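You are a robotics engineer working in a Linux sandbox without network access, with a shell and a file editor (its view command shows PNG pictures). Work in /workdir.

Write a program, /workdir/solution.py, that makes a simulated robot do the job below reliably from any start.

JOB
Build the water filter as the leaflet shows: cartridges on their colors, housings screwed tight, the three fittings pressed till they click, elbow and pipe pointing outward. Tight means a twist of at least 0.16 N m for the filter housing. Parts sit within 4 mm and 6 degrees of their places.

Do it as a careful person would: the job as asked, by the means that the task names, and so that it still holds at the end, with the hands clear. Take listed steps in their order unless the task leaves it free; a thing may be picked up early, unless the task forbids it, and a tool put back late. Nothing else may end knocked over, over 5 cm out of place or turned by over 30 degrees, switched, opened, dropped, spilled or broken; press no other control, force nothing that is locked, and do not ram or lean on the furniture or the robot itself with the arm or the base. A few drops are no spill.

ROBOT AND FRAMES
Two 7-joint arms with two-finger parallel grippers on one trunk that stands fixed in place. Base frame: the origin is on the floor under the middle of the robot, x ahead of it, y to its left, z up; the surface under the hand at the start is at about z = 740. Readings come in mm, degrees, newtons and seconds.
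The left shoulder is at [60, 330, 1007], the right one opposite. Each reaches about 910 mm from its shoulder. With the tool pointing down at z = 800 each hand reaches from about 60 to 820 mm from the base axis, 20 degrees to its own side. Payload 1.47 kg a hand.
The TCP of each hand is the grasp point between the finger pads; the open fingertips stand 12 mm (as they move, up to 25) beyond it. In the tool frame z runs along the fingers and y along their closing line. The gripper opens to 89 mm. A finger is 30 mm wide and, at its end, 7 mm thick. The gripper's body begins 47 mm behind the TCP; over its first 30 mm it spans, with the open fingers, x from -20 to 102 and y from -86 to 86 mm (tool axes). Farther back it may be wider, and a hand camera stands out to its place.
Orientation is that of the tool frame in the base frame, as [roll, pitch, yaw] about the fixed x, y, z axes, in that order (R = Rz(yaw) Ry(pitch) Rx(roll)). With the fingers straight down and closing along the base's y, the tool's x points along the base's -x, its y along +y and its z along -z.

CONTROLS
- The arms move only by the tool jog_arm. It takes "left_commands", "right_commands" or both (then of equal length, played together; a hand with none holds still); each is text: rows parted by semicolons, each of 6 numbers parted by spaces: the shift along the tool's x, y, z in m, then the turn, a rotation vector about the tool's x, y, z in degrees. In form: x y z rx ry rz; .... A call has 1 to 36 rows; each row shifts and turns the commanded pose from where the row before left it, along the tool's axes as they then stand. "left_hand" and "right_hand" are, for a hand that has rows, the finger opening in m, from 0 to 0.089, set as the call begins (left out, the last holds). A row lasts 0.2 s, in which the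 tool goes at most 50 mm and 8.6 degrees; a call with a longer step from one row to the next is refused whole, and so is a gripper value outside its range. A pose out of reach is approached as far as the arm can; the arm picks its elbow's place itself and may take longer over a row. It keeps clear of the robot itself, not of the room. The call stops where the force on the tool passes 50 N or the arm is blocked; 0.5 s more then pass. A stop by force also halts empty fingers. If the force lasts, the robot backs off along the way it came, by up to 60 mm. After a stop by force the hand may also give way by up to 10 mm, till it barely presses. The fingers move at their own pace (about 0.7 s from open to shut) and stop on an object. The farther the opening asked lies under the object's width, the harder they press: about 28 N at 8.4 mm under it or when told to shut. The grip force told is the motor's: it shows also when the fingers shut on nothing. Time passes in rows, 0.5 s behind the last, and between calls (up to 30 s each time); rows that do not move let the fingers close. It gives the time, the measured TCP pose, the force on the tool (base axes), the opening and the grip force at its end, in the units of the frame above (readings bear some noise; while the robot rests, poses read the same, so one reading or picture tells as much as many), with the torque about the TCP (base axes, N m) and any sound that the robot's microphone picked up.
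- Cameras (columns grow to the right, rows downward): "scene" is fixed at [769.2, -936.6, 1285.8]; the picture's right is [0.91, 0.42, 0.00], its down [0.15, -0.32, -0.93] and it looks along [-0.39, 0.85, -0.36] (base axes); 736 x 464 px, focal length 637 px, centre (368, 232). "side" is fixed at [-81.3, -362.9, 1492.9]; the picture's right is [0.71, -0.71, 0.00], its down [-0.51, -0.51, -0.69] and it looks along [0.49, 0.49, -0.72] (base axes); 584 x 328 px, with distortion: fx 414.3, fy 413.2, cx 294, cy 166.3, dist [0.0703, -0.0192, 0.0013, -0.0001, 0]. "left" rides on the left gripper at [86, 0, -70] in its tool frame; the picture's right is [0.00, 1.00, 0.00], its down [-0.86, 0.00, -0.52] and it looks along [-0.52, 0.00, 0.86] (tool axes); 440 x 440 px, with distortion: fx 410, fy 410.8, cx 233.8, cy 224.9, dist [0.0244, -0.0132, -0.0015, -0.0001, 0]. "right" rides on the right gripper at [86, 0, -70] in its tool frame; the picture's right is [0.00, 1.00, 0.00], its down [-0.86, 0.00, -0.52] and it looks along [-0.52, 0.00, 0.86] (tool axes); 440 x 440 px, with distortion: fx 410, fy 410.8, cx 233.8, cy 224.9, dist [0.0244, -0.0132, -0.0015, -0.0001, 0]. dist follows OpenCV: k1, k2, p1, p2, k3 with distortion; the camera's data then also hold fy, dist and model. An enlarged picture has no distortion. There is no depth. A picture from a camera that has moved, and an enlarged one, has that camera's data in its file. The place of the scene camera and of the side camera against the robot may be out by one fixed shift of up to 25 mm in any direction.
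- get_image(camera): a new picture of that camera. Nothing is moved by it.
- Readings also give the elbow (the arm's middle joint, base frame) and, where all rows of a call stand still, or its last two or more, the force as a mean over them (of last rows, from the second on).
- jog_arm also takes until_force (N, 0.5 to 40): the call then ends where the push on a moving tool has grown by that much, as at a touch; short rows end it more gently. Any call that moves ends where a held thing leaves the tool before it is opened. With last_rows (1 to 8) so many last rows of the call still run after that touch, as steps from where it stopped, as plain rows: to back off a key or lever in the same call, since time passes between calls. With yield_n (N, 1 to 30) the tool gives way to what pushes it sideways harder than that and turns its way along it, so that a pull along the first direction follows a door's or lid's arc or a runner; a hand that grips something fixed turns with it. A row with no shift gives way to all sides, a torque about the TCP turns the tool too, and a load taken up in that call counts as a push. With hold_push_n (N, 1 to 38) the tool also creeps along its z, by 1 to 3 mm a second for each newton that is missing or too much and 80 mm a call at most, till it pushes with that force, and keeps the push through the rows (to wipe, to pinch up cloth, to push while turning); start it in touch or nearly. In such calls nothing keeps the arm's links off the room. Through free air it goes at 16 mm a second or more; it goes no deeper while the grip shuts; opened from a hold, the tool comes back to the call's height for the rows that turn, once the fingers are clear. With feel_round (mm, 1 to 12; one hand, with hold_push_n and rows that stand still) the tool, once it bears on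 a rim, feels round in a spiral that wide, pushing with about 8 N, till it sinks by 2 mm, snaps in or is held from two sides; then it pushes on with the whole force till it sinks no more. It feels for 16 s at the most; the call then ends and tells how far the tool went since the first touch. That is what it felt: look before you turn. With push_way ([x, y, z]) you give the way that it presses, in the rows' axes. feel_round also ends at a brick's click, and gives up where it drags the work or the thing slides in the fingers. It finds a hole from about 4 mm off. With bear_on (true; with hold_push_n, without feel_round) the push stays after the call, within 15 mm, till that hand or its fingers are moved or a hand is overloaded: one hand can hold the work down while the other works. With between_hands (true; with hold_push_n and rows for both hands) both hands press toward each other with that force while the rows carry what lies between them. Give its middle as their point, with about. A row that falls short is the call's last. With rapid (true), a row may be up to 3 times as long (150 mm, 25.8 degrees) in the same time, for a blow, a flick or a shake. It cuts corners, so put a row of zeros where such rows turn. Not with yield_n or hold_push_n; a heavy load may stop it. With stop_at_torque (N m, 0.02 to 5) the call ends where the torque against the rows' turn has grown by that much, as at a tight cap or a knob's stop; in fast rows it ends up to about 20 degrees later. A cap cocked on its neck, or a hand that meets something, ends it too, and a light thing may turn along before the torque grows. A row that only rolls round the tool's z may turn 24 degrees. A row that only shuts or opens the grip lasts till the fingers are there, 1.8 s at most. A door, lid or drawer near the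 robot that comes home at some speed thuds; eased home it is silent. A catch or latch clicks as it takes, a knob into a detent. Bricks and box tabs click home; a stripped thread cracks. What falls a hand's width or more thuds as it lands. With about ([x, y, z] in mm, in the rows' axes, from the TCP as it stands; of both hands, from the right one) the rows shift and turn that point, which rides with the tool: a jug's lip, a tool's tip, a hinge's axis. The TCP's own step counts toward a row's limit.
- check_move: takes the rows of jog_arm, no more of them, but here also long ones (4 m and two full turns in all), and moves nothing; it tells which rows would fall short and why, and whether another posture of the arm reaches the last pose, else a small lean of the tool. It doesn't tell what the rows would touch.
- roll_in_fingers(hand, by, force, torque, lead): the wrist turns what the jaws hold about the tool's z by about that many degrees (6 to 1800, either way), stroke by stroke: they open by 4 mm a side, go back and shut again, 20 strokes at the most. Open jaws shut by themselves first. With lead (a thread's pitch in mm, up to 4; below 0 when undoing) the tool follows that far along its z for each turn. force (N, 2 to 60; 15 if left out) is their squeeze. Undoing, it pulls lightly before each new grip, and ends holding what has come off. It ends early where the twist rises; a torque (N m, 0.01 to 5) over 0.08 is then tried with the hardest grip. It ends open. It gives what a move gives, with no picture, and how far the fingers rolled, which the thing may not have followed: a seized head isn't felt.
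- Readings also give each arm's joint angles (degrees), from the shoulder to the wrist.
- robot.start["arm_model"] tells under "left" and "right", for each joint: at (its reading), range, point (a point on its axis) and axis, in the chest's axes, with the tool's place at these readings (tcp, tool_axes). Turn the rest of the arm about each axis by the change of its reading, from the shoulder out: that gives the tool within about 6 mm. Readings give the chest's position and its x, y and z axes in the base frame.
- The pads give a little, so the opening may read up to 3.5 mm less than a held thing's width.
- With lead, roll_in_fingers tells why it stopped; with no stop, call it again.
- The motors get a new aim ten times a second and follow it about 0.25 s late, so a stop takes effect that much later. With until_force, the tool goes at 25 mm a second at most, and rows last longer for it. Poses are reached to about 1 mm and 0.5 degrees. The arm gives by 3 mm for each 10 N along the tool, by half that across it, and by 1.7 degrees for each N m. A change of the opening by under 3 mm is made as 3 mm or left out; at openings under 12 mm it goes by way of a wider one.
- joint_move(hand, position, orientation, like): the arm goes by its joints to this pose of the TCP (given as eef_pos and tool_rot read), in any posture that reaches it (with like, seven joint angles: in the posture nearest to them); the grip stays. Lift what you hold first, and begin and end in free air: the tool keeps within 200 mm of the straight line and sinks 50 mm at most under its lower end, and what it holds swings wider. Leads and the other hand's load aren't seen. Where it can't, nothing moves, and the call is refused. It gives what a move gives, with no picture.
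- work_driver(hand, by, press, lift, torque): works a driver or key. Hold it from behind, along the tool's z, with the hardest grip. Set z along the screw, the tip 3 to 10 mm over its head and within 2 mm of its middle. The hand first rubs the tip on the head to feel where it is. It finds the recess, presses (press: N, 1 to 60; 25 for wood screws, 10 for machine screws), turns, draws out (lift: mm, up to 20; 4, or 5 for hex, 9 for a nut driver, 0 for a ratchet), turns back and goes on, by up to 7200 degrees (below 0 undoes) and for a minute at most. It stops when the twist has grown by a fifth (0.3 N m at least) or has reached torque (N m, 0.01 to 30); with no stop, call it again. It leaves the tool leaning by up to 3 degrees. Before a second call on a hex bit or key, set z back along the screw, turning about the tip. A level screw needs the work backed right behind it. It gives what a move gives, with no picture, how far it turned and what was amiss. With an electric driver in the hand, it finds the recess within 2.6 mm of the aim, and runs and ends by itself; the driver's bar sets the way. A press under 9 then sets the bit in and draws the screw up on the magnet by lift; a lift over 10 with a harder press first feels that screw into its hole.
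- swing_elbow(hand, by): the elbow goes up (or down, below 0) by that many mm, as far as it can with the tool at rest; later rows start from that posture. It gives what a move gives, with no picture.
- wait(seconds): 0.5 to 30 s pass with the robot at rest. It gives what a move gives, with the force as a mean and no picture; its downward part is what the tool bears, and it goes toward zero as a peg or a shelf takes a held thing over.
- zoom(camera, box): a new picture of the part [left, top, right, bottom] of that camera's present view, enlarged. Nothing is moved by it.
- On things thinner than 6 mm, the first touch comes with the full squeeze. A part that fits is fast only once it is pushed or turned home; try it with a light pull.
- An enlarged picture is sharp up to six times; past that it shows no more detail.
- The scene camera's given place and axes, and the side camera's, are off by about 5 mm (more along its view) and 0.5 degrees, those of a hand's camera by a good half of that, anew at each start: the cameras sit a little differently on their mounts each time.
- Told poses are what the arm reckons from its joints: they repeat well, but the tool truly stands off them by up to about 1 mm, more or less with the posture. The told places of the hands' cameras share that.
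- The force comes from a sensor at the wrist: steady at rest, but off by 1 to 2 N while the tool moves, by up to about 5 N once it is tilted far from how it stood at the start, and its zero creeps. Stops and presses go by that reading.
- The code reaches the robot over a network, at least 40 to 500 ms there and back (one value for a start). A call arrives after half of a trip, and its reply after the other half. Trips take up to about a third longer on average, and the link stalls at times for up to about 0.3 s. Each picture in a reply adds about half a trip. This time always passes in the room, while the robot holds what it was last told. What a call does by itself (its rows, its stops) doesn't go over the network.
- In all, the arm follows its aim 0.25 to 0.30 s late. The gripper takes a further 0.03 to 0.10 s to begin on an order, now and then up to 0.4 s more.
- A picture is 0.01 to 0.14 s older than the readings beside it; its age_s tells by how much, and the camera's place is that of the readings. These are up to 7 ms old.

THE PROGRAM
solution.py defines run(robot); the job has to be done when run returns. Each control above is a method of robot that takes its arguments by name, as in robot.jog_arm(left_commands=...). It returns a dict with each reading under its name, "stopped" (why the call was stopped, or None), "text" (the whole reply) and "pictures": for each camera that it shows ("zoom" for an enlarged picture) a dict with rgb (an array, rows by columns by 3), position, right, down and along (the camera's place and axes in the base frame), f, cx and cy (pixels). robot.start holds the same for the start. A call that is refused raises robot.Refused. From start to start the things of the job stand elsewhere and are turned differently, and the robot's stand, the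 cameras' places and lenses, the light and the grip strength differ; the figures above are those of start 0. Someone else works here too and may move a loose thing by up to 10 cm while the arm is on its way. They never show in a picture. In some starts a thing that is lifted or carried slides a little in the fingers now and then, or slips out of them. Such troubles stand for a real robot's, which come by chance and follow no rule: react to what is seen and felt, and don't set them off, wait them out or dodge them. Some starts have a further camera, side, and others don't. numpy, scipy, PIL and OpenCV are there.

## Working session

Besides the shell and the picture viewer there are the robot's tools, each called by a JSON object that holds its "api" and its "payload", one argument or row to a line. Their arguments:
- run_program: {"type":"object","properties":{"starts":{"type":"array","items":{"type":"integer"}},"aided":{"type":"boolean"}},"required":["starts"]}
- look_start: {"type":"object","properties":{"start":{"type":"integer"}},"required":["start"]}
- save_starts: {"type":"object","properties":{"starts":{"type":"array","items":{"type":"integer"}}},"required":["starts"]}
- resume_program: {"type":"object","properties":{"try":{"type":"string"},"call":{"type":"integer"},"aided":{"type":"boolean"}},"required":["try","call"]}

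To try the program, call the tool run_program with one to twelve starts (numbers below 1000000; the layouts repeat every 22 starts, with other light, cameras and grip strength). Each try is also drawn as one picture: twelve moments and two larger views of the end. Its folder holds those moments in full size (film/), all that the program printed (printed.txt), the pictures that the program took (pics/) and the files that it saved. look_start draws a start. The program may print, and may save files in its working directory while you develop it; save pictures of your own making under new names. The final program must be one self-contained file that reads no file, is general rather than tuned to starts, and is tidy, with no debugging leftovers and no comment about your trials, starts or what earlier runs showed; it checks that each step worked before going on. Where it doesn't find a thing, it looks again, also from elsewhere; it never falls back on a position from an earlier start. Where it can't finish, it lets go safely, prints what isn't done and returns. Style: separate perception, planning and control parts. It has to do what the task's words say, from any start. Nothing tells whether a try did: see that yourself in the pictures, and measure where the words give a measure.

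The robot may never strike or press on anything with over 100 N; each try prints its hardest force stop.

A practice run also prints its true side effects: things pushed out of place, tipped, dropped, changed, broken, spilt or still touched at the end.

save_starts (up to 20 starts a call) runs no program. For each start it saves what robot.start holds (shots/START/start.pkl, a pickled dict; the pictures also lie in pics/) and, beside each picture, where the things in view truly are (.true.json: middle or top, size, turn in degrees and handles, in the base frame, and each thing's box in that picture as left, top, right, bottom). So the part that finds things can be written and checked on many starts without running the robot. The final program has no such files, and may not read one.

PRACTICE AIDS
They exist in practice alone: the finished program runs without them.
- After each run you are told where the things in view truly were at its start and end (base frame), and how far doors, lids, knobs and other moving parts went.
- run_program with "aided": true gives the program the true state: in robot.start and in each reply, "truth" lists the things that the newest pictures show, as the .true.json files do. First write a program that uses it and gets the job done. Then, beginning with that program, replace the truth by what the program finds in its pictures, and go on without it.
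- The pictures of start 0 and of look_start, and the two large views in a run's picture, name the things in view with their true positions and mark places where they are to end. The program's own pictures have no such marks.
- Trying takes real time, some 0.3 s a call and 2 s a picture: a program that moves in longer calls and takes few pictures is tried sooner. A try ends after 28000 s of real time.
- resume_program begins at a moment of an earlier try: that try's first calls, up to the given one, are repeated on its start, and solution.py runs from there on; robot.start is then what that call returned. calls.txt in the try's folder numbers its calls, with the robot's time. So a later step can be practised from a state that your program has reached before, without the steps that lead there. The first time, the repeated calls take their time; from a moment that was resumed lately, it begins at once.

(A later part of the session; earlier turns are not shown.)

```bash
cd /workdir; wc -l src/*.py dev/*.py; cat src/00_head.py src/10_geometry.py src/20_kit.py
```

```text
    18 src/00_head.py
   281 src/10_geometry.py
   171 src/20_kit.py
   167 src/30_robot_model.py
   213 src/40_vision.py
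   356 src/45_finder.py
   577 src/50_planning.py
   187 src/60_control.py
   130 src/65_scout.py
   235 src/70_skills.py
   137 src/80_job.py
    98 dev/debug.py
    80 dev/ds.py
     7 dev/ed.py
    28 dev/grip_view.py
    14 dev/lib.py
    27 dev/meas.py
    25 dev/mini.py
    10 dev/resume.py
    16 dev/sheet.py
    11 dev/t.py
    35 dev/t2.py
    18 dev/t_base.py
    18 dev/t_cal.py
    17 dev/t_det.py
    53 dev/t_fing.py
    17 dev/t_gain.py
    17 dev/t_held.py
    18 dev/t_kin.py
    11 dev/t_none.py
    47 dev/t_plan.py
    12 dev/t_route.py
    13 dev/t_track.py
    22 dev/x_dims.py
    17 dev/x_jm.py
    55 dev/x_phys.py
    21 dev/x_screw.py
    21 dev/x_survey.py
     8 dev/x_twist.py
    23 dev/xlib.py
  3231 total
"""Builds the water filter with two arms.

Parts of this file: geometry, the kit's models, the robot's model, perception,
planning, control and the job itself. Lengths are in mm, angles in degrees
unless a name says otherwise, and a pose is a 4 x 4 matrix.
"""
import copy
import heapq
import itertools
from contextlib import contextmanager
from dataclasses import dataclass, field, replace
from functools import lru_cache

import cv2
import numpy as np
from scipy.spatial import distance
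from scipy.spatial.transform import Rotation


# =============================================================================
# Geometry
# =============================================================================

X, Y, Z = np.eye(3)


def unit(v):
    v = np.asarray(v, float)
    return v / np.maximum(np.linalg.norm(v, axis=-1, keepdims=True), 1e-12)


def make_pose(rotation=None, position=(0, 0, 0)):
    pose = np.eye(4)
    if rotation is not None:
        pose[:3, :3] = rotation
    pose[:3, 3] = position
    return pose


def shift(x, y=None, z=None):
    return make_pose(position=x if y is None else (x, y, z))


def turn(axis, degrees, about=(0, 0, 0)):
    rotation = Rotation.from_rotvec(unit(axis) * np.radians(degrees)).as_matrix()
    return make_pose(rotation, np.asarray(about) - rotation @ about)


def inverse(pose):
    return np.linalg.inv(pose)


def apply(pose, points):
    """Points moved by one pose, or by a stack of poses (then one set per pose)."""
    points = np.asarray(points, float)
    if pose.ndim == 2:
        return points @ pose[:3, :3].T + pose[:3, 3]
    return points @ pose[:, :3, :3].transpose(0, 2, 1) + pose[:, None, :3, 3]


def rotation_vector(rotation):
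    return Rotation.from_matrix(rotation).as_rotvec()


def angle_between(a, b):
    return np.degrees(np.arccos(np.clip(unit(a) @ unit(b), -1, 1)))


def heading(v):
    return np.degrees(np.arctan2(v[1], v[0]))


def wrap(degrees):
    return (degrees + 180) % 360 - 180


def level(degrees):
    """The horizontal unit vector with this heading."""
    return np.array([np.cos(np.radians(degrees)), np.sin(np.radians(degrees)), 0])


def perpendicular(axis):
    return unit(np.cross(axis, X if abs(axis[0]) < 0.8 else Y))


def nudged(pose, step, pivot):
    """The pose turned by step[3:] (radians) about the pivot, then shifted by step[:3]."""
    rotation = Rotation.from_rotvec(step[3:]).as_matrix()
    return make_pose(rotation, pivot - rotation @ pivot + step[:3]) @ pose


def difference(pose, reference, local_point):
    """The step for nudged() that leads from the reference to the pose."""
    return np.r_[apply(pose, local_point) - apply(reference, local_point),
                 rotation_vector(pose[:3, :3] @ reference[:3, :3].T)]


def thinned(items, count):
    """At most `count` of the items, evenly picked."""
    return items[np.linspace(0, len(items) - 1, min(count, len(items))).round().astype(int)]


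def ramp(value, zero, one):
    return np.clip((value - zero) / (one - zero), 0, 1)


def straight(start, end, stride):
    """Poses on the straight way from start (left out) to end, `stride` mm or 6 degrees apart."""
    step = difference(end, start, np.zeros(3))
    count = int(np.ceil(max(np.linalg.norm(step[:3]) / stride, np.degrees(np.linalg.norm(step[3:])) / 6, 1)))
    return [nudged(start, step * k / count, start[:3, 3]) for k in range(1, count + 1)]


class Box:
    def __init__(self, low, high, pose=None):
        low, high = np.array(low, float), np.array(high, float)
        self.half = np.abs(high - low) / 2
        self.pose = (np.eye(4) if pose is None else pose) @ shift((low + high) / 2)
        self.centre, self.reach = self.pose[:3, 3], np.linalg.norm(self.half)

    def moved(self, pose):
        return Box(-self.half, self.half, pose @ self.pose)

    def distance(self, points):
        over = np.abs((points - self.centre) @ self.pose[:3, :3]) - self.half
        outside = np.maximum(over, 0)
        return np.sqrt((outside * outside).sum(-1)) + np.minimum(over.max(-1), 0)

    def hides(self, points, eye):
        start = (points - self.centre) @ self.pose[:3, :3]
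        ray = (eye - points) @ self.pose[:3, :3] + 1e-9
        one, other = (-self.half - start) / ray, (self.half - start) / ray
        enter, leave = np.minimum(one, other).max(-1), np.maximum(one, other).min(-1)
        return (enter < leave) & (leave > 0) & (enter < 1)

    def surface(self, spacing):
        axes = [np.linspace(-h, h, int(np.ceil(2 * h / spacing)) + 1) for h in self.half]
        grid = np.stack(np.meshgrid(*axes), -1).reshape(-1, 3)
        return apply(self.pose, grid[(np.abs(grid) >= self.half - 1e-6).any(1)])


class Cylinder:
    def __init__(self, start, end, radius):
        self.start, self.end = np.array(start, float), np.array(end, float)
        self.radius, self.axis = radius, unit(self.end - self.start)
        self.centre = (self.start + self.end) / 2
        self.half = np.linalg.norm(self.end - self.start) / 2
        self.reach = np.hypot(self.half, radius)

    def moved(self, pose):
        return Cylinder(apply(pose, self.start), apply(pose, self.end), self.radius)

    def distance(self, points):
        offset = points - self.centre
        along = offset @ self.axis
        radial = np.sqrt(np.maximum((offset * offset).sum(-1) - along ** 2, 0)) - self.radius
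        axial = np.abs(along) - self.half
        return (np.hypot(np.maximum(radial, 0), np.maximum(axial, 0))
                + np.minimum(np.maximum(radial, axial), 0))

    def hides(self, points, eye):
        start, ray = points - self.centre, eye - points
        height, climb = start @ self.axis, ray @ self.axis + 1e-9
        a = np.maximum((ray * ray).sum(-1) - climb ** 2, 1e-9)
        b = (start * ray).sum(-1) - height * climb
        square = b * b - a * ((start * start).sum(-1) - height ** 2 - self.radius ** 2)
        root = np.sqrt(np.maximum(square, 0))
        one, other = (-self.half - height) / climb, (self.half - height) / climb
        enter = np.maximum((-b - root) / a, np.minimum(one, other))
        leave = np.minimum((-b + root) / a, np.maximum(one, other))
        return (square > 0) & (enter < leave) & (leave > 0) & (enter < 1)

    def surface(self, spacing):
        u = perpendicular(self.axis)
        angles = np.linspace(0, 2 * np.pi, max(6, int(2 * np.pi * self.radius / spacing)), False)
        ring = self.radius * (np.outer(np.cos(angles), u)
                              + np.outer(np.sin(angles), np.cross(self.axis, u)))
        middles = np.linspace(self.start, self.end, int(np.ceil(2 * self.half / spacing)) + 1)
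        return (middles[:, None] + ring).reshape(-1, 3)


class Shape:
    """A rigid thing: the solids that fill it and the edges that a camera sees on it.

    Edges are fixed ones (rims and straight lines) and the outlines of cones,
    which depend on the viewpoint.
    """

    def __init__(self, spacing, solids, spots=None):
        self.spacing, self.solids = spacing, solids
        self.points = np.vstack([solid.surface(2.5 * spacing) for solid in solids])
        self.middle = (self.points.min(0) + self.points.max(0)) / 2
        self.zones = self.points[:1]            # points spread evenly over the shape
        while len(self.zones) < 8:
            gaps = np.linalg.norm(self.points[:, None] - self.zones, axis=2).min(1)
            self.zones = np.vstack([self.zones, self.points[gaps.argmax()]])
        if spots is None:
            spots = np.vstack([Cylinder(s.start + 0.2 * (s.end - s.start), s.end - 0.2 * (s.end - s.start),
                                        0.6 * s.radius).surface(4 * spacing) for s in solids])
        self.spots = np.array(spots, float)     # points that show the thing's own colour
        self.covers = []                        # solids that it carries, which may hide those
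        self.fixed = np.zeros((0, 3, 3))        # point, tangent, way out of the material
        self.cones = np.zeros((0, 8))           # centre, axis, radius, slope
        self.bands = np.zeros((0, 9))           # opaque cones: start, axis, length, radii

    def lathe(self, profile, origin=(0, 0, 0), axis=Z, clear=()):
        """Adds a surface of revolution.

        The profile lists (radius, height, shows as a rim), with the material on
        its left. Segments named in `clear` are transparent.
        """
        origin, axis = np.array(origin, float), unit(axis)
        u = perpendicular(axis)
        corners = np.array([p[:2] for p in profile], float)
        steps = np.diff(corners, axis=0)
        normals = unit(np.c_[steps[:, 1], -steps[:, 0]])
        for k, (radius, height, is_rim) in enumerate(profile):
            if is_rim:
                count = max(12, int(2 * np.pi * radius / self.spacing))
                angles = np.linspace(0, 2 * np.pi, count, False)
                out = np.outer(np.cos(angles), u) + np.outer(np.sin(angles), np.cross(axis, u))
                free = unit(normals[max(k - 1, 0):k + 1].sum(0))
                self._add_fixed(origin + height * axis + radius * out, np.cross(axis, out),
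                                free[0] * out + free[1] * axis)
        for k, ((r0, h0), (r1, h1)) in enumerate(zip(corners, corners[1:])):
            if k not in clear:
                band = np.r_[origin + h0 * axis, axis, (h1 - h0) or 0.01, r0, r1]
                self.bands = np.vstack([self.bands, band])
            if h1 - h0 >= 2 and abs(r1 - r0) < 2 * (h1 - h0):
                count = max(1, round((h1 - h0) / self.spacing))
                for t in (np.arange(count) + 0.5) / count:
                    self.cones = np.vstack([self.cones, np.r_[
                        origin + (h0 + t * (h1 - h0)) * axis, axis,
                        r0 + t * (r1 - r0), (r1 - r0) / (h1 - h0)]])

    def line(self, start, end, free, spacing=None):
        start, end = np.array(start, float), np.array(end, float)
        count = max(1, int(np.linalg.norm(end - start) / (spacing or self.spacing)))
        points = start + np.outer((np.arange(count) + 0.5) / count, end - start)
        self._add_fixed(points, unit(end - start) + 0 * points, unit(free) + 0 * points)

    def polygon(self, corners, up=Z, spacing=None):
        """Adds the edges of a face whose corners run anticlockwise about `up`."""
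        corners = np.array(corners, float)
        for start, end in zip(corners, np.roll(corners, -1, axis=0)):
            self.line(start, end, np.cross(unit(end - start), up) + up, spacing)

    def carrying(self, loads):
        """A copy that also has the edges of other shapes, each given with its pose on this one."""
        whole = copy.copy(self)
        for shape, pose in loads:
            whole.covers = whole.covers + [solid.moved(pose) for solid in shape.solids]
            turned = make_pose(pose[:3, :3])
            points, tangents, free = shape.fixed.transpose(1, 0, 2)
            whole._add_fixed(apply(pose, points), apply(turned, tangents), apply(turned, free))
            whole.cones, whole.bands = (
                np.vstack([own, np.c_[apply(pose, new[:, :3]), apply(turned, new[:, 3:6]), new[:, 6:]]])
                for own, new in ((whole.cones, shape.cones), (whole.bands, shape.bands)))
        return whole

    def _add_fixed(self, points, tangents, free):
        self.fixed = np.concatenate([self.fixed, np.stack([points, tangents, free], 1)])

    def edges(self, eye):
        """Points and tangents of the edges that show from `eye` (in the shape's frame)."""
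        centre, axis = self.cones[:, :3], self.cones[:, 3:6]
        radius, slope = self.cones[:, 6:7], self.cones[:, 7:8]
        height = ((eye - centre) * axis).sum(1, keepdims=True)
        aside = eye - centre - height * axis
        cosine = (radius + slope * height) / (np.linalg.norm(aside, axis=1, keepdims=True) + 1e-9)
        sine = np.sqrt(np.maximum(1 - cosine ** 2, 0))
        found = [self.fixed]
        for side in (1, -1):
            out = cosine * unit(aside) + side * sine * np.cross(axis, unit(aside))
            outline = np.stack([centre + radius * out, unit(axis + slope * out), out], 1)
            found.append(outline[np.abs(cosine[:, 0]) < 0.95])
        points, tangents, free = np.concatenate(found).transpose(1, 0, 2)
        shown = ~self.hides(points + 0.3 * free, eye)
        return points[shown], tangents[shown]

    def hides(self, points, eye):
        start, axis = self.bands[:, :3], self.bands[:, 3:6]
        length, r0, r1 = self.bands[:, 6:].T
        ray = eye - points
        height, climb = points @ axis.T - (start * axis).sum(1), ray @ axis.T
        slope = (r1 - r0) / length
        radius, growth = r0 + slope * height, slope * climb
        a = (ray * ray).sum(1)[:, None] - climb ** 2 - growth ** 2 + 1e-9
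        b = (points * ray).sum(1)[:, None] - ray @ start.T - height * climb - radius * growth
        c = ((points ** 2).sum(1)[:, None] - 2 * points @ start.T + (start ** 2).sum(1)
             - height ** 2 - radius ** 2)
        square = b * b - a * c
        root = np.sqrt(np.maximum(square, 0))
        hidden = np.zeros(len(points), bool)
        for t in ((-b - root) / a, (-b + root) / a):
            part = (height + t * climb) / length
            hidden |= ((square > 0) & (t > 0) & (t < 1) & (part >= 0) & (part <= 1)).any(1)
        return hidden


# =============================================================================
# The kit's models
# =============================================================================
# A part's frame has its origin in the middle of the end that meets the base,
# z along its axis and x toward its barb or spout. The base's frame lies on its
# plate, with x from IN to OUT and y from the pins to the sockets. The board's
# frame lies on its top, with x toward the risers' holders and y toward the
# leaflet. The leaflet's frame lies under the middle of its lower edge.

TABLE_TOP = 740.0
TABLE_RIM = 32.0                    # of bare table on the robot's side of the board
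BOARD_THICKNESS = 12.0
BOARD_HALF = np.array([420.0, 165.0])
OFF_TABLE = Box((-800, -800, -13), (800, -BOARD_HALF[1] - TABLE_RIM, -12))     # in the board's frame
BASE_HALF = np.array([140.0, 70.0])
BASE_THICKNESS = 32.0
NECK_HEIGHT = 12.0
PIN_HEIGHT = 13.0
RISER_DEPTH = 16.0
SOCKETS = [np.array([x, 26.0, 0]) for x in (-88, 0, 88)]
PINS = {"elbow": np.array([-115.0, -47, 0]), "knob": np.array([0.0, -47, 0]),
        "pipe": np.array([115.0, -47, 0])}
RISER_HOLDERS = [np.array([205.0, y, 0]) for y in (-30, 40, 110)]
PIPE_HOLDER = np.array([300.0, -60, 0])
HOLDER_HEIGHT = 22.0
HOUSING_BORE = Cylinder(-Z, 85 * Z, 25)
THREAD_LEAD = 2.1                   # mm a turn
THREAD_LENGTH = 6.3


def rectangle(half, height=0.0):
    return [(x * half[0], y * half[1], height) for x, y in ((-1, -1), (1, -1), (1, 1), (-1, 1))]


def base_shape():
    solids = [Box((*-BASE_HALF, -BASE_THICKNESS), (*BASE_HALF, 0))]
    solids += [Cylinder(socket, socket + NECK_HEIGHT * Z, 24.5) for socket in SOCKETS]
    solids += [Cylinder(pin, pin + PIN_HEIGHT * Z, 5) for pin in PINS.values()]
    shape = Shape(3.0, solids, [(x, y, 0) for x in (44, -44, 130, -130) for y in (0, 60, -62)])
    shape.polygon(rectangle(BASE_HALF), spacing=7)
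    for socket in SOCKETS:
        shape.lathe([(24.3, 0, 0), (24.3, 11.4, 0), (20.3, 11.4, 1), (20.3, 0, 0), (7.1, 0, 1),
                     (7.1, -12, 0)], socket)
    for pin in PINS.values():
        shape.lathe([(5, 0, 0), (5, 12, 0), (4, 13, 1), (0, 13, 0)], pin)
    return shape


def holder_shape():
    shape = Shape(2.5, [Cylinder((0, 0, 0), HOLDER_HEIGHT * Z, 15.5)])
    shape.lathe([(15.4, 0, 0), (15.4, 21, 0), (14.6, 22, 0), (11.4, 22, 1), (11.4, 0, 0)])
    return shape


def board_shape():
    solids = [Box((*-BOARD_HALF, -BOARD_THICKNESS), (*BOARD_HALF, 0))]
    solids += [Cylinder(place, place + 16 * Z, 12.5) for place in RISER_HOLDERS]
    shape = Shape(12.0, solids, [(x, y, 0) for x in range(-400, 401, 100) for y in (-150, 0, 150)])
    shape.polygon(rectangle(BOARD_HALF))
    return shape


def leaflet_shape():
    face = shift(0, 0, 3) @ turn(X, 62)
    discs = [(52, 61, 0), (95, 61, 0), (138, 61, 0)]
    solids = [Box((-212, 0, -6), (212, 297, 0), face), Box((-210, 45, -70), (210, 220, 0), face),
              Box((-213, -5, 0), (213, 195, 4)), Box((-210, 12, 0), (210, 100, 25))]
    shape = Shape(10.0, solids, apply(face, [discs[1], discs[0], discs[2], (-118, 83, 0),
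                                             (-96, 75, 0), (-73, 66, 0)]))
    for corners in ([(-210, 0, 0), (210, 0, 0), (210, 297, 0), (-210, 297, 0)],
                    [(27, 12, 0), (163, 12, 0), (163, 83, 0), (27, 83, 0)]):
        shape.polygon(apply(face, corners), face[:3, 2])
    shape.spacing = 3.0
    for disc in discs:
        shape.lathe([(14, 0, 1), (0, 0, 0)], apply(face, disc), face[:3, 2])
    return shape


def riser_shape():
    shape = Shape(2.0, [Cylinder((0, 0, 0), 68 * Z, 7)])
    shape.lathe([(4.3, 5, 0), (4.3, 0, 1), (5.8, 0, 0), (7, 1.2, 1), (7, 66.8, 1), (5.8, 68, 0),
                 (4.3, 68, 1), (4.3, 63, 0)])
    return shape


def cartridge_shape():
    shape = Shape(3.0, [Cylinder((0, 0, 0), 80 * Z, 20)])
    shape.lathe([(8, 10, 0), (8, 1.5, 1), (9.5, 0, 0), (19.7, 0.3, 1), (19.7, 79.7, 1),
                 (9.5, 80, 0), (8, 78.5, 1), (8, 70, 0)])
    return shape


def housing_shape():
    shape = Shape(3.0, [Cylinder((0, 0, 0), 93 * Z, 28.6), Cylinder(93 * Z, 110 * Z, 17)])
    shape.lathe([(25.5, 0, 0), (28.3, 0, 1), (28.3, 16, 1), (27.7, 16, 0), (27.7, 84, 1),
                 (27.7, 89, 1), (24, 93, 1), (16.9, 93, 0), (16.9, 108, 0), (14.7, 110, 1),
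                 (0, 110, 0)], clear=(3,))
    return shape


def knob_shape():
    shape = Shape(2.0, [Cylinder((0, 0, 0), 24 * Z, 14)])
    shape.lathe([(5.2, 8, 0), (5.2, 1.2, 1), (6.4, 0, 0), (13.9, 0.3, 1), (13.9, 21, 1),
                 (11, 24, 1), (0, 24, 0)])
    return shape


def elbow_shape():
    barb = 24.1 * Z
    shape = Shape(2.0, [Cylinder((0, 0, 0), 34 * Z, 12), Cylinder(barb + 12 * X, barb + 29 * X, 6.2),
                        Cylinder(barb + 29 * X, barb + 35 * X, 4.5)])
    shape.lathe([(5.2, 8, 0), (5.2, 1.2, 1), (6.4, 0, 0), (11.9, 0.3, 1), (11.9, 14, 1),
                 (11.9, 32, 1), (10, 34, 1), (0, 34, 0)])
    shape.lathe([(5.4, 11, 0), (5.4, 21, 0), (6.4, 21, 0), (5, 27, 0), (6.4, 27, 0), (4, 35, 1),
                 (0, 35, 0)], barb, X)
    return shape


def pipe_shape():
    def arc(centre, radius, headings):
        return [np.array(centre) + radius * level(angle)[[0, 2, 1]] for angle in headings]

    path = np.array([40 * Z, *arc((22, 0, 103), 22, (180, 157, 135, 112, 90)),
                     *arc((43, 0, 113), 12, (90, 60, 30, 0)), (55, 0, 100)])
    tube = [Cylinder(path[a], path[b], 4.9) for a, b in itertools.pairwise((0, 1, 3, 5, 6, 8, 10))]
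    shape = Shape(2.5, [Cylinder((0, 0, 0), 40 * Z, 11), *tube])
    shape.lathe([(5.2, 8, 0), (5.2, 1.2, 0), (6.4, 0, 0), (10.9, 0.3, 1), (10.9, 14, 1),
                 (10.9, 38.2, 1), (9.5, 40, 0), (0, 40, 0)])
    for start, end in itertools.pairwise(path):
        shape.lathe([(4.8, 0, 0), (4.8, np.linalg.norm(end - start), 0)], start, end - start)
    shape.lathe([(4.8, -1, 0), (4.8, 0, 1), (0, 0, 0)], path[-1], -Z)
    return shape


@dataclass(eq=False)
class Kind:
    """What a thing looks like, how it can rest on a level top, and where it may be held."""
    name: str
    shape: Shape
    colour: str
    rests: tuple
    rare_rests: tuple = ()
    holds: tuple = ()               # heights on the part for the pads' lowest corner
    round: bool = False             # the same however it is turned about its axis
    reversible: bool = False        # the same with either end up

    @property
    def length(self):
        return self.shape.points[:, 2].max()


UPRIGHT, LYING, UPTURNED = np.eye(4), turn(Y, -90), turn(X, 180)
BOARD = Kind("board", board_shape(), "green", (UPRIGHT,))
LEAFLET = Kind("leaflet", leaflet_shape(), "blue", (UPRIGHT,))
BASE = Kind("base", base_shape(), "white", (UPRIGHT,))
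HOLDER = Kind("holder", holder_shape(), "green", (UPRIGHT,), round=True)
RISER = Kind("riser", riser_shape(), "yellow", (UPRIGHT, LYING), holds=(35, 42, 49, 20),
             round=True, reversible=True)
CARTRIDGES = {colour: Kind(f"{colour} cartridge", cartridge_shape(), colour, (UPRIGHT, LYING),
                           holds=(34, 46, 22, 58), round=True, reversible=True)
              for colour in ("orange", "black", "white")}
HOUSING = Kind("housing", housing_shape(), "blue", (LYING, UPRIGHT), (UPTURNED,),
               holds=(62, 50, 72, 95, 38), round=True)
KNOB = Kind("knob", knob_shape(), "red", (UPRIGHT, LYING, UPTURNED), holds=(3, 8, 13), round=True)
ELBOW = Kind("elbow", elbow_shape(), "blue",
             (turn(Y, 12) @ turn(X, 90), turn(Y, 12) @ turn(X, -90), UPRIGHT), (UPTURNED,),
             holds=(3, 7, 12, 18))
PIPE = Kind("pipe", pipe_shape(), "steel", (turn(X, 94), turn(X, -94)), (UPRIGHT,),
            holds=(94, 43, 4, 14, 24, 55))
PARTS = [HOUSING] * 3 + [RISER] * 3 + [KNOB, ELBOW, *CARTRIDGES.values(), PIPE]
```

```bash
cd /workdir; cat src/70_skills.py
```

```text
# =============================================================================
# Control: handling the parts
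# =============================================================================

TIGHT = 0.26            # N m, with a margin over what the job asks
TIGHT_ENOUGH = 0.20     # N m, where the pads slip before they get to that
STROKE = 300.0          # the longest turn in one grip
THREAD_TURN = 360 * THREAD_LENGTH / THREAD_LEAD
PRESS_LIMIT = 46.0      # N
STIFFNESS = np.array([6.7, 6.7, 3.3])       # N per mm, of an arm with its fingers down


class Hands:
    """Picks, places, turns and presses, and checks each of these."""

    def __init__(self, world, planner, motion, scout):
        self.world, self.planner, self.motion, self.scout = world, planner, motion, scout

    @contextmanager
    def trying(self, reach):
        """Has the planner shun this reach if what is done with it goes wrong."""
        try:
            yield
        except Setback:
            self.planner.failed.append((reach.arm, reach.tool))
            raise

    def approach(self, thing, reach):
        """Takes the hand to where it has a close look at the part; gives the tool's pose to go to."""
        arm, grasp = reach.arm, reach.grasp
        with self.trying(reach):
            self.motion.travel(arm, reach.posture(reach.tool @ shift(0, 0, -APPROACH)), grasp.opening)
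            thing.pose = reach.pose
            self.scout.confirm(thing, [arm.look()])
        if mismatch(thing.kind, thing.pose, reach.pose) > 8:
            raise Setback(f"the {thing.kind.name} lies otherwise than planned for")
        tool = thing.pose @ grasp.pose
        arm.move(tool @ shift(0, 0, 10 - APPROACH))
        return tool

    def grip(self, thing, reach):
        """Brings the fingers round the part and shuts them."""
        arm, grasp = reach.arm, reach.grasp
        tool = self.approach(thing, reach)
        with self.trying(reach):
            arm.feel(tool, 5)
            if np.linalg.norm(arm.pose[:3, 3] - tool[:3, 3]) > 4:
                arm.back_off(grasp.opening)
                raise Bump(f"the hand met something on its way to the {thing.kind.name}")
            arm.set_opening(0)
            if not -4.5 < arm.opening - grasp.width < 3:
                arm.back_off(grasp.opening)
                thing.doubted = True
                raise Setback(f"the fingers didn't close on the {thing.kind.name} as planned")
        if not thing.mounted:
            sideways = arm.pose[:3, 1]
            thing.pose = shift(sideways * (sideways @ (arm.pose - tool)[:3, 3])) @ thing.pose

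    def carry(self, thing, move):
        """Takes the part up, brings it to the move's target and lets go of it."""
        arm = move.pick.arm
        self.grip(thing, move.pick)
        arm.hold(thing, thing.pose, move.pick.grasp)
        thing.refuted = []
        if arm.move(shift(0, 0, LIFT) @ arm.pose, stride=12):
            raise Bump(f"the {thing.kind.name} didn't come up")
        with self.trying(move.place):
            self.place(move.place, move.target)

    def place(self, reach, target):
        """Sets the held part down at the target, and checks it if that is on the base."""
        arm, thing, base = reach.arm, reach.arm.load, self.world.base
        self.motion.travel(arm, reach.posture(shift(0, 0, target.entry + HOVER) @ reach.tool))
        seat = inverse(base.pose) @ reach.pose
        for attempt in range(3):
            view = arm.look()
            arm.hold(thing, fit_held(thing.kind, thing.pose, view), arm.grasp)
            if target.entry:
                self.scout.confirm_base(view)
            pose = base.pose @ seat if target.entry else reach.pose
            if thing.kind.round or target.headings and pose[2, 2] > 0.5:
                pose = pose @ turn(Z, heading((inverse(pose) @ thing.pose)[:3, 0]))
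            if self._lower(arm, pose, target, search=attempt > 0):
                break
            arm.move(shift(0, 0, target.entry + HOVER) @ pose @ arm.grasp.pose, stride=10)
        else:
            raise Bump(f"the {thing.kind.name} doesn't go down to its place")
        arm.back_off(reach.grasp.opening)
        thing.mounted = target.entry > 0
        thing.pose = pose if thing.mounted else self.world.settled(thing.kind, pose)
        if thing.mounted:
            self.scout.confirm(thing, [arm.look()])

    def _lower(self, arm, pose, target, search):
        """Lowers the held part to the pose, feeling round for the way in if asked; tells if it got there."""
        tool = pose @ arm.grasp.pose
        arm.move(shift(0, 0, max(arm.pose[2, 3] - tool[2, 3] - 5, target.entry + 12)) @ tool)
        touched = arm.feel(shift(0, 0, -target.overshoot) @ tool, 6,
                           slow=min(target.entry, 25) + 6 + target.overshoot)
        if target.entry and target.overshoot > 0 and not touched:
            return False
        if search and target.entry and arm.pose[2, 3] - tool[2, 3] > target.slack:
            arm.jog([arm.pose] * 2, hold_push_n=8, feel_round=4, push_way=(-arm.pose[2, :3]).tolist())
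        return arm.pose[2, 3] - tool[2, 3] <= target.slack

    def withdraw(self, arm):
        """Takes the hand out to where it is clear of things: upward with a load, else backward."""
        points = apply(arm.pose, np.vstack(hand_points(round(arm.opening))))
        way = -arm.pose[:3, 2]
        if arm.load:
            points, way = np.vstack([points, arm.load.points]), Z
        room = Room(self.world, [arm.load, *(thing for thing in self.world.parts if thing.doubted)])
        steps = np.arange(0, 121, 15)[:, None] * way
        clear = room.clearance(points + steps[:, None]) > 12
        if clear.argmax():
            arm.move(shift(steps[clear.argmax()]) @ arm.pose, stride=10)

    def put_aside(self, arm):
        """Sets the held part down on a clear spot, or failing that right under the hand."""
        thing = arm.load
        for target in self.planner.stopovers(thing, thing.middle):
            reaches = self.planner.places(thing, [arm.grasp], target, [arm])
            if reaches and arm.load:
                try:
                    return self.place(min(reaches, key=lambda reach: reach.cost), replace(target, slack=SAG))
                except Setback as setback:
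                    print(setback)
        if arm.load:
            arm.feel(shift(0, 0, TABLE_TOP - 5 - thing.points[:, 2].min()) @ arm.pose, 4)
            thing.doubted = True
            arm.back_off(arm.grasp.opening)

    def shove(self, thing, reach, way):
        """Pushes a part along what it rests on, slowly."""
        arm, tool = reach.arm, self.approach(thing, reach)
        with self.trying(reach):
            if arm.feel(tool, 5):
                raise Bump(f"the hand met something on its way to the {thing.kind.name}")
        arm.feel(shift(way) @ tool, 8, slow=SHOVE)
        thing.pose, thing.doubted = arm.pose @ inverse(reach.grasp.pose), True
        arm.move(shift(-6 * unit(way)) @ arm.pose)
        arm.back_off(0)

    def align(self, thing, pose):
        """Turns a fitting on its pin toward the heading of the pose."""
        found = self.planner.aligning(thing, thing.pose, pose)
        if found is None:
            thing.mounted = thing.fast
            raise Setback(f"no hand gets at the {thing.kind.name} to turn it")
        reach, stroke = found
        self.grip(thing, reach)
        stroke += wrap(heading(reach.pose[:3, 0]) - heading(thing.pose[:3, 0]))
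        arm, centre = reach.arm, thing.pose[:3, 3]
        thing.pose = turn(Z, arm.wind(centre, stroke, stop_at_torque=0.4), centre) @ thing.pose
        arm.back_off(reach.grasp.opening)
        self.scout.confirm(thing, [arm.look()])

    def screw(self, thing):
        """Turns the housing down its thread, stroke by stroke, till it is tight.

        One that goes tight too soon sits cocked, and is undone again.
        """
        found = self.planner.turning(thing, thing.pose, -STROKE)
        if found is None:
            raise Setback("no hand gets at the housing to turn it")
        reach, stroke = found
        self.grip(thing, reach)
        arm, centre, opening = reach.arm, thing.pose[:3, 3], reach.grasp.opening
        start, twist = arm.pose, 0.0
        while True:
            done, felt = self._tighten(arm, centre, stroke)
            thing.wound, twist = thing.wound - done, max(twist, felt)
            if twist >= TIGHT or thing.wound > 1.7 * THREAD_TURN or done > -10:
                break
            self._regrip(arm, centre, -done, start, opening)
        thing.fast = twist >= TIGHT_ENOUGH and thing.wound > 0.75 * THREAD_TURN
        if twist >= TIGHT_ENOUGH and not thing.fast:
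            arm.wind(centre, -done, THREAD_LEAD)
            for _ in range(int((thing.wound + done + 180) / -stroke) + 1):
                self._regrip(arm, centre, stroke, turn(Z, stroke, centre) @ start, opening)
                arm.wind(centre, -stroke, THREAD_LEAD)
        arm.back_off(opening)
        if not thing.fast:
            thing.wound, thing.doubted, self.world.base.doubted = 0.0, True, True
            self.planner.failed.append((arm, reach.tool))
            raise Setback("the housing's thread didn't take")
        thing.pose = shift(0, 0, self.world.base.pose[2, 3] - thing.pose[2, 3]) @ thing.pose
        self.scout.confirm(thing, [arm.look()])

    def _tighten(self, arm, centre, stroke):
        """One stroke, eased out once the twist rises; gives how far it went and the greatest twist."""
        idle = arm.torque[2]
        done = arm.wind(centre, stroke, THREAD_LEAD, stop_at_torque=0.1)
        twist = arm.torque[2] - idle
        for _ in range(10):
            if twist >= TIGHT or done < stroke + 3:
                break
            done += arm.wind(centre, -3)
            twist = max(twist, arm.torque[2] - idle)
        return done, twist

    def _regrip(self, arm, centre, angle, tool, opening):
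        """Lets go, turns the hand by the angle to the tool pose, and grips again."""
        arm.set_opening(opening)
        arm.wind(centre, angle, THREAD_LEAD)
        arm.move(tool)
        arm.set_opening(0)

    def press(self, thing):
        """Pushes a fitting down its pin, straight, till it clicks."""
        reach = self.planner.pressing(thing)
        if reach is None:
            raise Setback(f"no hand gets at the {thing.kind.name} to press it")
        arm, grasp, rig = reach.arm, reach.grasp, reach.arm.rig
        tool = self.approach(thing, reach)
        if grasp.width:
            arm.feel(shift(0, 0, 3) @ tool, 5)
            arm.set_opening(0)
        arm.rest()
        idle = arm.force
        arm.feel(shift(0, 0, -4) @ tool, 5)
        for _ in range(14):
            *sideways, push = arm.force - idle
            if "snap" in rig.sounds or push > PRESS_LIMIT - 2:
                break
            relief = np.array([*sideways, -min(7, 0.8 * (PRESS_LIMIT - push))])
            arm.move(shift(relief / STIFFNESS) @ arm.pose, stride=1)
        arm.move(shift((arm.force - idle) / STIFFNESS + 2 * Z) @ arm.pose, stride=3)
        arm.back_off(grasp.opening)
        thing.fast = "snap" in rig.sounds
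        self.scout.confirm(thing, [arm.look()])
        if not thing.fast:
            self.planner.failed.append((arm, reach.tool))
            raise Setback(f"the {thing.kind.name} didn't click")
```

```bash
cd /workdir; cat src/80_job.py
```

```text
# =============================================================================
# The job
# =============================================================================

MOST_MOVES = 20         # for one step, setbacks included


@dataclass(eq=False)
class Step:
    """One part of the leaflet's list; the target's pose is in the base's frame."""
    kind: Kind
    target: Target
    part: Thing = None


def leaflet_steps(colours):
    """Risers, cartridges on their colours, housings, and then the three fittings."""
    steps = [Step(RISER, Target(shift(socket - RISER_DEPTH * Z), RISER_DEPTH + NECK_HEIGHT, 7))
             for socket in SOCKETS]
    steps += [Step(CARTRIDGES[colour], Target(shift(socket), RISER.length - RISER_DEPTH, 5))
              for socket, colour in zip(SOCKETS, colours)]
    steps += [Step(HOUSING, Target(shift(socket + THREAD_LENGTH * Z), 80 - THREAD_LENGTH, 3.5))
              for socket in SOCKETS]
    return steps + [Step(kind, Target(shift(PINS[kind.name] + Z) @ turn(Z, angle), PIN_HEIGHT, 6, -2))
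                    for kind, angle in ((KNOB, 0), (ELBOW, 180), (PIPE, 0))]


class Job:
    """Goes through the leaflet's steps, each time doing what the state of things calls for."""

    def __init__(self, robot):
        self.rig, self.world = Rig(robot), World()
        self.planner = Planner(self.world, self.rig.arms)
        self.motion = Motion(self.planner)
        self.scout = Scout(self.world, self.planner, self.motion)
        self.hands = Hands(self.world, self.planner, self.motion, self.scout)
        self.steps = None       # those that are still to do

    def build(self):
        if self.persist(self.prepare):
            while self.steps and self.persist(lambda: self.advance(self.steps[0])):
                self.steps.pop(0)
                self.rig.sounds.clear()
                self.planner.failed.clear()
        self.persist(self.stand_clear, 4)
        if self.steps is None:
            print("Not done: nothing is built, as the kit couldn't be made out.")
        elif self.steps:
            print("Not done: " + ", ".join(step.kind.name for step in self.steps) + ".")
        else:
            print("The water filter is built.")

    def persist(self, task, most=MOST_MOVES):
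        """Calls the task till it says that it is done, recovering from setbacks; tells if it got done."""
        setback = None
        for _ in range(most):
            try:
                if setback:
                    self.recover(setback)
                setback = None
                if task():
                    return True
            except Setback as error:
                print(f"Setback: {error}.")
                setback = error
        return False

    def recover(self, setback):
        arm = self.planner.active
        if arm is not None:
            self.hands.withdraw(arm)
            if arm.load:
                self.hands.put_aside(arm)
        if isinstance(setback, Bump) and self.steps:
            self.scout.review()

    def prepare(self):
        if self.world.board.pose is None:
            self.scout.take_stock()
        self.steps = leaflet_steps(self.scout.read_colours())
        return True

    def stand_clear(self):
        for arm in self.rig.arms:
            if arm.load:
                self.hands.put_aside(arm)
        for arm in sorted(self.rig.arms, key=lambda arm: arm is not self.planner.active):
            self.motion.park(arm)
        return True

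    def advance(self, step):
        """Does the next thing that the step needs; tells whether it needed nothing more."""
        base = self.world.base
        if base.doubted or base.pose is None:
            self.scout.locate(base)
        goal = replace(step.target, pose=base.pose @ step.target.pose)
        for thing in self.world.parts:
            if thing.doubted:
                self.scout.locate(thing, goal.pose if thing is step.part else None)
        part = step.part
        if part is None or not part.mounted:
            self.bring(step, goal)
            return False
        part.fast |= part.kind.name in PINS and "snap" in self.rig.sounds
        askew = abs(wrap(heading(goal.pose[:3, 0]) - heading(part.pose[:3, 0])))
        if not part.kind.round and askew > (4.5 if part.fast else 3):
            self.hands.align(part, goal.pose)
        elif part.kind is HOUSING and not part.fast:
            self.hands.screw(part)
        elif part.kind.name in PINS and not part.fast:
            self.hands.press(part)
        else:
            return True
        return False

    def bring(self, step, goal):
        """Carries the handiest part of the step's kind to the goal, or a stage nearer to it."""
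        spare = [part for part in self.world.parts if part.kind is step.kind and not part.mounted]
        known = [part for part in spare if part.pose is not None]
        known.sort(key=lambda part: (part is not step.part, np.linalg.norm(part.middle - goal.pose[:3, 3])))
        for step.part in known:
            move = self.planner.plan(step.part, goal)
            if move:
                return self.hands.carry(step.part, move)
        for step.part in known:
            push = self.planner.shoving(step.part)
            if push:
                return self.hands.shove(step.part, *push)
        for step.part in spare:
            self.scout.locate(step.part, goal.pose)
        if len(known) == len(spare):
            raise Setback(f"no hand gets at the {step.kind.name}")


def run(robot):
    Job(robot).build()
```

```bash
cd /workdir; cat src/60_control.py src/65_scout.py
```

```text
# =============================================================================
# Control: the arms
# =============================================================================

class Setback(Exception):
    """Something went wrong that a fresh look and another try may mend."""


class Refusal(Setback):
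    """The robot didn't take a call."""


class Bump(Setback):
    """The hand met something that it didn't know of."""


class Rig:
    """The link to the robot, with its newest readings and the sounds heard so far."""

    def __init__(self, robot):
        self.robot, self.reading, self.sounds = robot, dict(robot.start), []
        chest = make_pose(np.array(self.reading["chest axes"]).T, self.reading["chest position"])
        self.arms = [Arm(self, hand, Chain(self.reading["arm_model"][hand], chest)) for hand in HANDS]

    def call(self, control, **arguments):
        try:
            reply = getattr(self.robot, control)(**arguments)
        except self.robot.Refused as refusal:
            raise Refusal(f"{control} was refused: {refusal}") from refusal
        self.reading.update(reply)
        self.sounds += [str(reply["heard"])] if reply.get("heard") else []
        return reply


class Arm:
    """One arm with its gripper and its camera; all poses are given in the base frame."""

    def __init__(self, rig, hand, chain):
        self.rig, self.hand, self.chain, self.camera = rig, hand, chain, Camera()
        self.load = self.grasp = None       # the part that the hand carries, and how
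        side = np.sign(chain.shoulder[1])
        aside = shift(chain.shoulder + (230, side * 110, 115)) @ turn(Z, 180 + side * 25) @ FINGERS_DOWN
        self.parking = chain.postures(aside[None])[0][0]

    def _read(self, name):
        return np.array(self.rig.reading[f"{self.hand}_{name}"], float)

    @property
    def pose(self):
        rotation = Rotation.from_euler("xyz", self._read("tool_rot"), degrees=True)
        return make_pose(rotation.as_matrix(), self._read("eef_pos"))

    @property
    def joints(self):
        return np.radians(self._read("joint angles"))

    @property
    def opening(self):
        return float(np.clip(self._read("opening"), 0, FULL_OPENING))

    @property
    def force(self):
        return self._read("contact_force")

    @property
    def torque(self):
        return self._read("torque")

    def hold(self, thing, pose, grasp):
        """Notes that the fingers hold a part that is in this pose now."""
        self.load, self.grasp = thing, replace(grasp, pose=inverse(pose) @ self.pose, width=self.opening)
        thing.pose = pose

    def _command(self, control, **arguments):
        """Calls a control that moves and keeps track of the load; tells why it was stopped, if it was."""
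        stopped = self.rig.call(control, **arguments)["stopped"]
        if self.load is not None:
            thing = self.load
            thing.pose = self.pose @ inverse(self.grasp.pose)
            if stopped or self.opening < self.grasp.width - 6:
                self.rest()
            if self.opening < 3:
                self.load, thing.doubted = None, True
                raise Setback(f"the {thing.kind.name} slipped out of the fingers")
            if self.opening < self.grasp.width - 6:
                self.grasp = replace(self.grasp, width=self.opening)
                raise Setback(f"the {thing.kind.name} shifted in the fingers")
        return stopped

    def jog(self, poses, opening=None, **options):
        """Plays one row for each pose; tells why that was stopped, if it was."""
        if opening is not None:
            options[f"{self.hand}_hand"] = opening / 1000
        steps = [inverse(before) @ after for before, after in itertools.pairwise([self.pose, *poses])]
        rows = [" ".join(f"{number:.6f}" for number in
                         np.r_[step[:3, 3] / 1000, np.degrees(rotation_vector(step[:3, :3]))]) for step in steps]
        for first in range(0, len(rows), 36):
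            options[f"{self.hand}_commands"] = ";".join(rows[first:first + 36])
            stopped = self._command("jog_arm", **options)
            if stopped:
                return stopped
        return None

    def move(self, target, stride=20.0, **options):
        """Goes straight to the target, by at most `stride` mm a row."""
        return self.jog(straight(self.pose, target, stride), **options)

    def feel(self, target, force, slow=10.0):
        """Goes toward the target till it meets this force, gently over the last `slow` mm."""
        self.rest()
        way = np.linalg.norm(target[:3, 3] - self.pose[:3, 3])
        near = shift(min(slow, way) * unit(self.pose[:3, 3] - target[:3, 3])) @ target
        return self.jog(straight(self.pose, near, 5.0) + straight(near, target, 1.7), until_force=force)

    def wind(self, centre, angle, lead=0.0, **options):
        """Turns about the vertical through the centre, anticlockwise from above; tells how far it got."""
        start = self.pose
        angles = np.linspace(0, angle, int(np.ceil(abs(angle) / 8.4)) + 1)[1:]
        self.jog([shift(0, 0, lead * part / 360) @ turn(Z, part, centre) @ start for part in angles], **options)
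        return wrap(heading((self.pose @ inverse(start))[:3, 0]) - angle / 2) + angle / 2

    def swing(self, joints):
        """Goes to a posture by the joints; a refused leg is halved, and at last played as rows."""
        tool = self.chain.forward(joints)[0][0]
        angles = Rotation.from_matrix(tool[:3, :3]).as_euler("xyz", degrees=True)
        try:
            return self._command("joint_move", hand=self.hand, position=tool[:3, 3].tolist(),
                                 orientation=angles.tolist(), like=np.degrees(joints).tolist())
        except Refusal:
            if np.degrees(np.abs(joints - self.joints).max()) > 25:
                return self.swing((self.joints + joints) / 2) or self.swing(joints)
            poses = [self.pose, *self.chain.forward(np.linspace(self.joints, joints, 4)[1:])[0]]
            return self.jog([pose for pair in itertools.pairwise(poses) for pose in straight(*pair, 30.0)])

    def back_off(self, opening):
        """Opens the fingers and draws the hand back along its own axis."""
        self.load = None
        self.set_opening(opening)
        self.move(self.pose @ shift(0, 0, -APPROACH), stride=10)

    def set_opening(self, opening):
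        self.jog([self.pose], opening)

    def rest(self):
        self.rig.call("wait", seconds=0.5)

    def look(self):
        """A picture from the resting hand."""
        self.rest()
        reply = self.rig.call("get_image", camera=self.hand)
        return View(reply["pictures"][self.hand], self.camera, self.pose, self.opening)


class Motion:
    """Takes one hand at a time over the table, while the other waits at the side."""

    def __init__(self, planner):
        self.planner = planner

    def travel(self, arm, joints, opening=None):
        """Swings the arm to a posture; an empty hand ends there at the given opening."""
        for other in self.planner.arms:
            if other is not arm:
                self.park(other)
        self.planner.active = arm
        self._swing(arm, joints, opening)

    def park(self, arm):
        if np.abs(arm.joints - arm.parking).max() > 0.15:
            self._swing(arm, arm.parking)

    def _swing(self, arm, joints, opening=None):
        room = self.planner.room(arm, (arm.load,), parked=False)
        if opening is not None and opening < arm.opening - 3:
            if room.clearance(apply(arm.pose, hand_points(round(opening))[0])[None])[0] > 3:
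                arm.set_opening(opening)
        load = None if arm.load is None else apply(inverse(arm.pose), arm.load.points)
        stops = route(arm.chain, room, arm.joints, joints, arm.opening, load)
        if stops is None:
            raise Setback(f"the {arm.hand} arm has no free way")
        for stop in stops:
            stopped = arm.swing(stop)
            if stopped:
                raise Bump(f"the {arm.hand} arm was stopped on its way: {stopped}")
        if opening is not None and abs(opening - arm.opening) > 2:
            arm.set_opening(opening)

# =============================================================================
# Control: looking around
# =============================================================================

SURVEY_HEIGHT = 1230.0
SURVEY_SPOTS = {"right": [(340, -30), (620, -30), (620, -260), (340, -260)],
                "left": [(340, 430), (620, 430), (620, 200), (340, 200)]}
SURVEY_OFFSETS = [(0, 0, 0), (-60, 70, -60), (50, -70, -40)]


class Scout:
    """Takes the hands' cameras to where they are needed, and keeps the world up to date."""

    def __init__(self, world, planner, motion):
        self.world, self.planner, self.motion = world, planner, motion

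    def survey(self, offset=(0, 0, 0)):
        """Pictures of the whole table from above."""
        views = []
        for arm in self.planner.arms[::-1]:
            for spot in SURVEY_SPOTS[arm.hand]:
                tool = camera_tool(np.add((*spot, SURVEY_HEIGHT), offset), -Z, -X)
                joints, costs = solve_postures(arm.chain, self.planner.room(arm), tool[None], ())
                if costs[0] < np.inf:
                    self.motion.travel(arm, joints[0], FULL_OPENING)
                    views.append(arm.look())
        return views

    def look_at(self, point, reach):
        """Two pictures of the point from that far: one from above and one aslant."""
        views = []
        for slant, azimuths in ((0, (0,)), (28, range(0, 360, 45))):
            found = self.planner.lookout(point, reach, slant, azimuths)
            if found:
                self.motion.travel(*found, FULL_OPENING)
                views.append(found[0].look())
        return views

    def take_stock(self):
        """Finds what is on the table; parts that show poorly are noted for a closer look."""
        world, views = self.world, self.survey()
        for arm in self.planner.arms:
            calibrate(arm.camera, [view for view in views if view.camera is arm.camera])
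        offsets = SURVEY_OFFSETS[1:]
        while not self._detect(world.board, views):
            if not offsets:
                raise Setback("the board can't be found")
            views += self.survey(offsets.pop(0))
        self._detect(world.leaflet, views)
        for thing in (world.base, *world.parts):
            thing.doubted = self._detect(thing, views) < SURE_RATING

    def read_colours(self):
        """The colours of the sockets, from a closer look at the base."""
        base = self.world.base
        if base.doubted:
            self.locate(base)
        views = self.look_at(base.middle, 400)
        self.confirm(base, views)
        return socket_colours(self.world, views)

    def review(self):
        """Checks that all loose things are still where they were."""
        world, views = self.world, self.survey()
        for thing in world.things(but=(world.board, world.holder, world.leaflet)):
            if not thing.mounted:
                thing.doubted |= track(world, thing, views)[0] < LEAST_RATING

    def confirm(self, thing, views):
        """Refits a thing to close pictures; a setback if they don't show it there."""
        world = self.world
        score, pose = track_mounted(world, thing, thing.pose, views) if thing.mounted else track(world, thing, views)
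        if score < LEAST_RATING:
            thing.doubted = True
            thing.refuted.append(thing.pose)
            raise Setback(f"the {thing.kind.name} isn't where it was")
        world.put(thing, pose)

    def confirm_base(self, view):
        """The same for the base, of which a picture may show too little to count against it."""
        world, base = self.world, self.world.base
        if view.shows(apply(base.pose, BASE.shape.spots), world.solids(but=(base,))).sum() >= 3:
            return self.confirm(base, [view])
        score, pose = track(world, base, [view])
        if score >= SURE_RATING:
            world.put(base, pose)

    def locate(self, thing, seat=None):
        """Looks for a thing around where it was and in its seat, then over the whole table."""
        if thing.pose is not None:
            if thing.mounted:
                seat = thing.pose
            else:
                thing.pose = self.world.settled(thing.kind, thing.pose)
            if self._locate_near(thing, 150, seat):
                return
        for offset in SURVEY_OFFSETS:
            views = self.survey(offset)
            for _ in range(2):
                if not self._detect(thing, views, least=0.8 * LEAST_RATING):
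                    break
                if self._locate_near(thing, 40, seat):
                    return
                thing.refuted.append(thing.pose)
        thing.refuted = []
        if thing is not self.world.base:
            thing.pose, thing.doubted = None, False
        raise Setback(f"the {thing.kind.name} can't be found")

    def _locate_near(self, thing, reach, seat):
        middle, thing.mounted = thing.middle, False
        views = self.look_at(middle, 250 + reach + thing.kind.shape.solids[0].reach / 2)
        if not views:
            return False
        score, pose = (0.0, None) if seat is None else track_mounted(self.world, thing, seat, views)
        if self._detect(thing, views, middle, reach, max(LEAST_RATING, score + 0.1)):
            return True
        if score >= LEAST_RATING:
            self.world.put(thing, pose)
            thing.mounted = True
        return thing.mounted

    def _detect(self, thing, views, middle=None, reach=None, least=LEAST_RATING):
        """Puts the thing where the pictures show it best; gives its rating, or 0 if that is too low."""
        score, pose = detect(self.world, thing, views, search_area(self.world, thing, middle, reach))
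        if score < least:
            return 0.0
        self.world.put(thing, pose)
        return score
```

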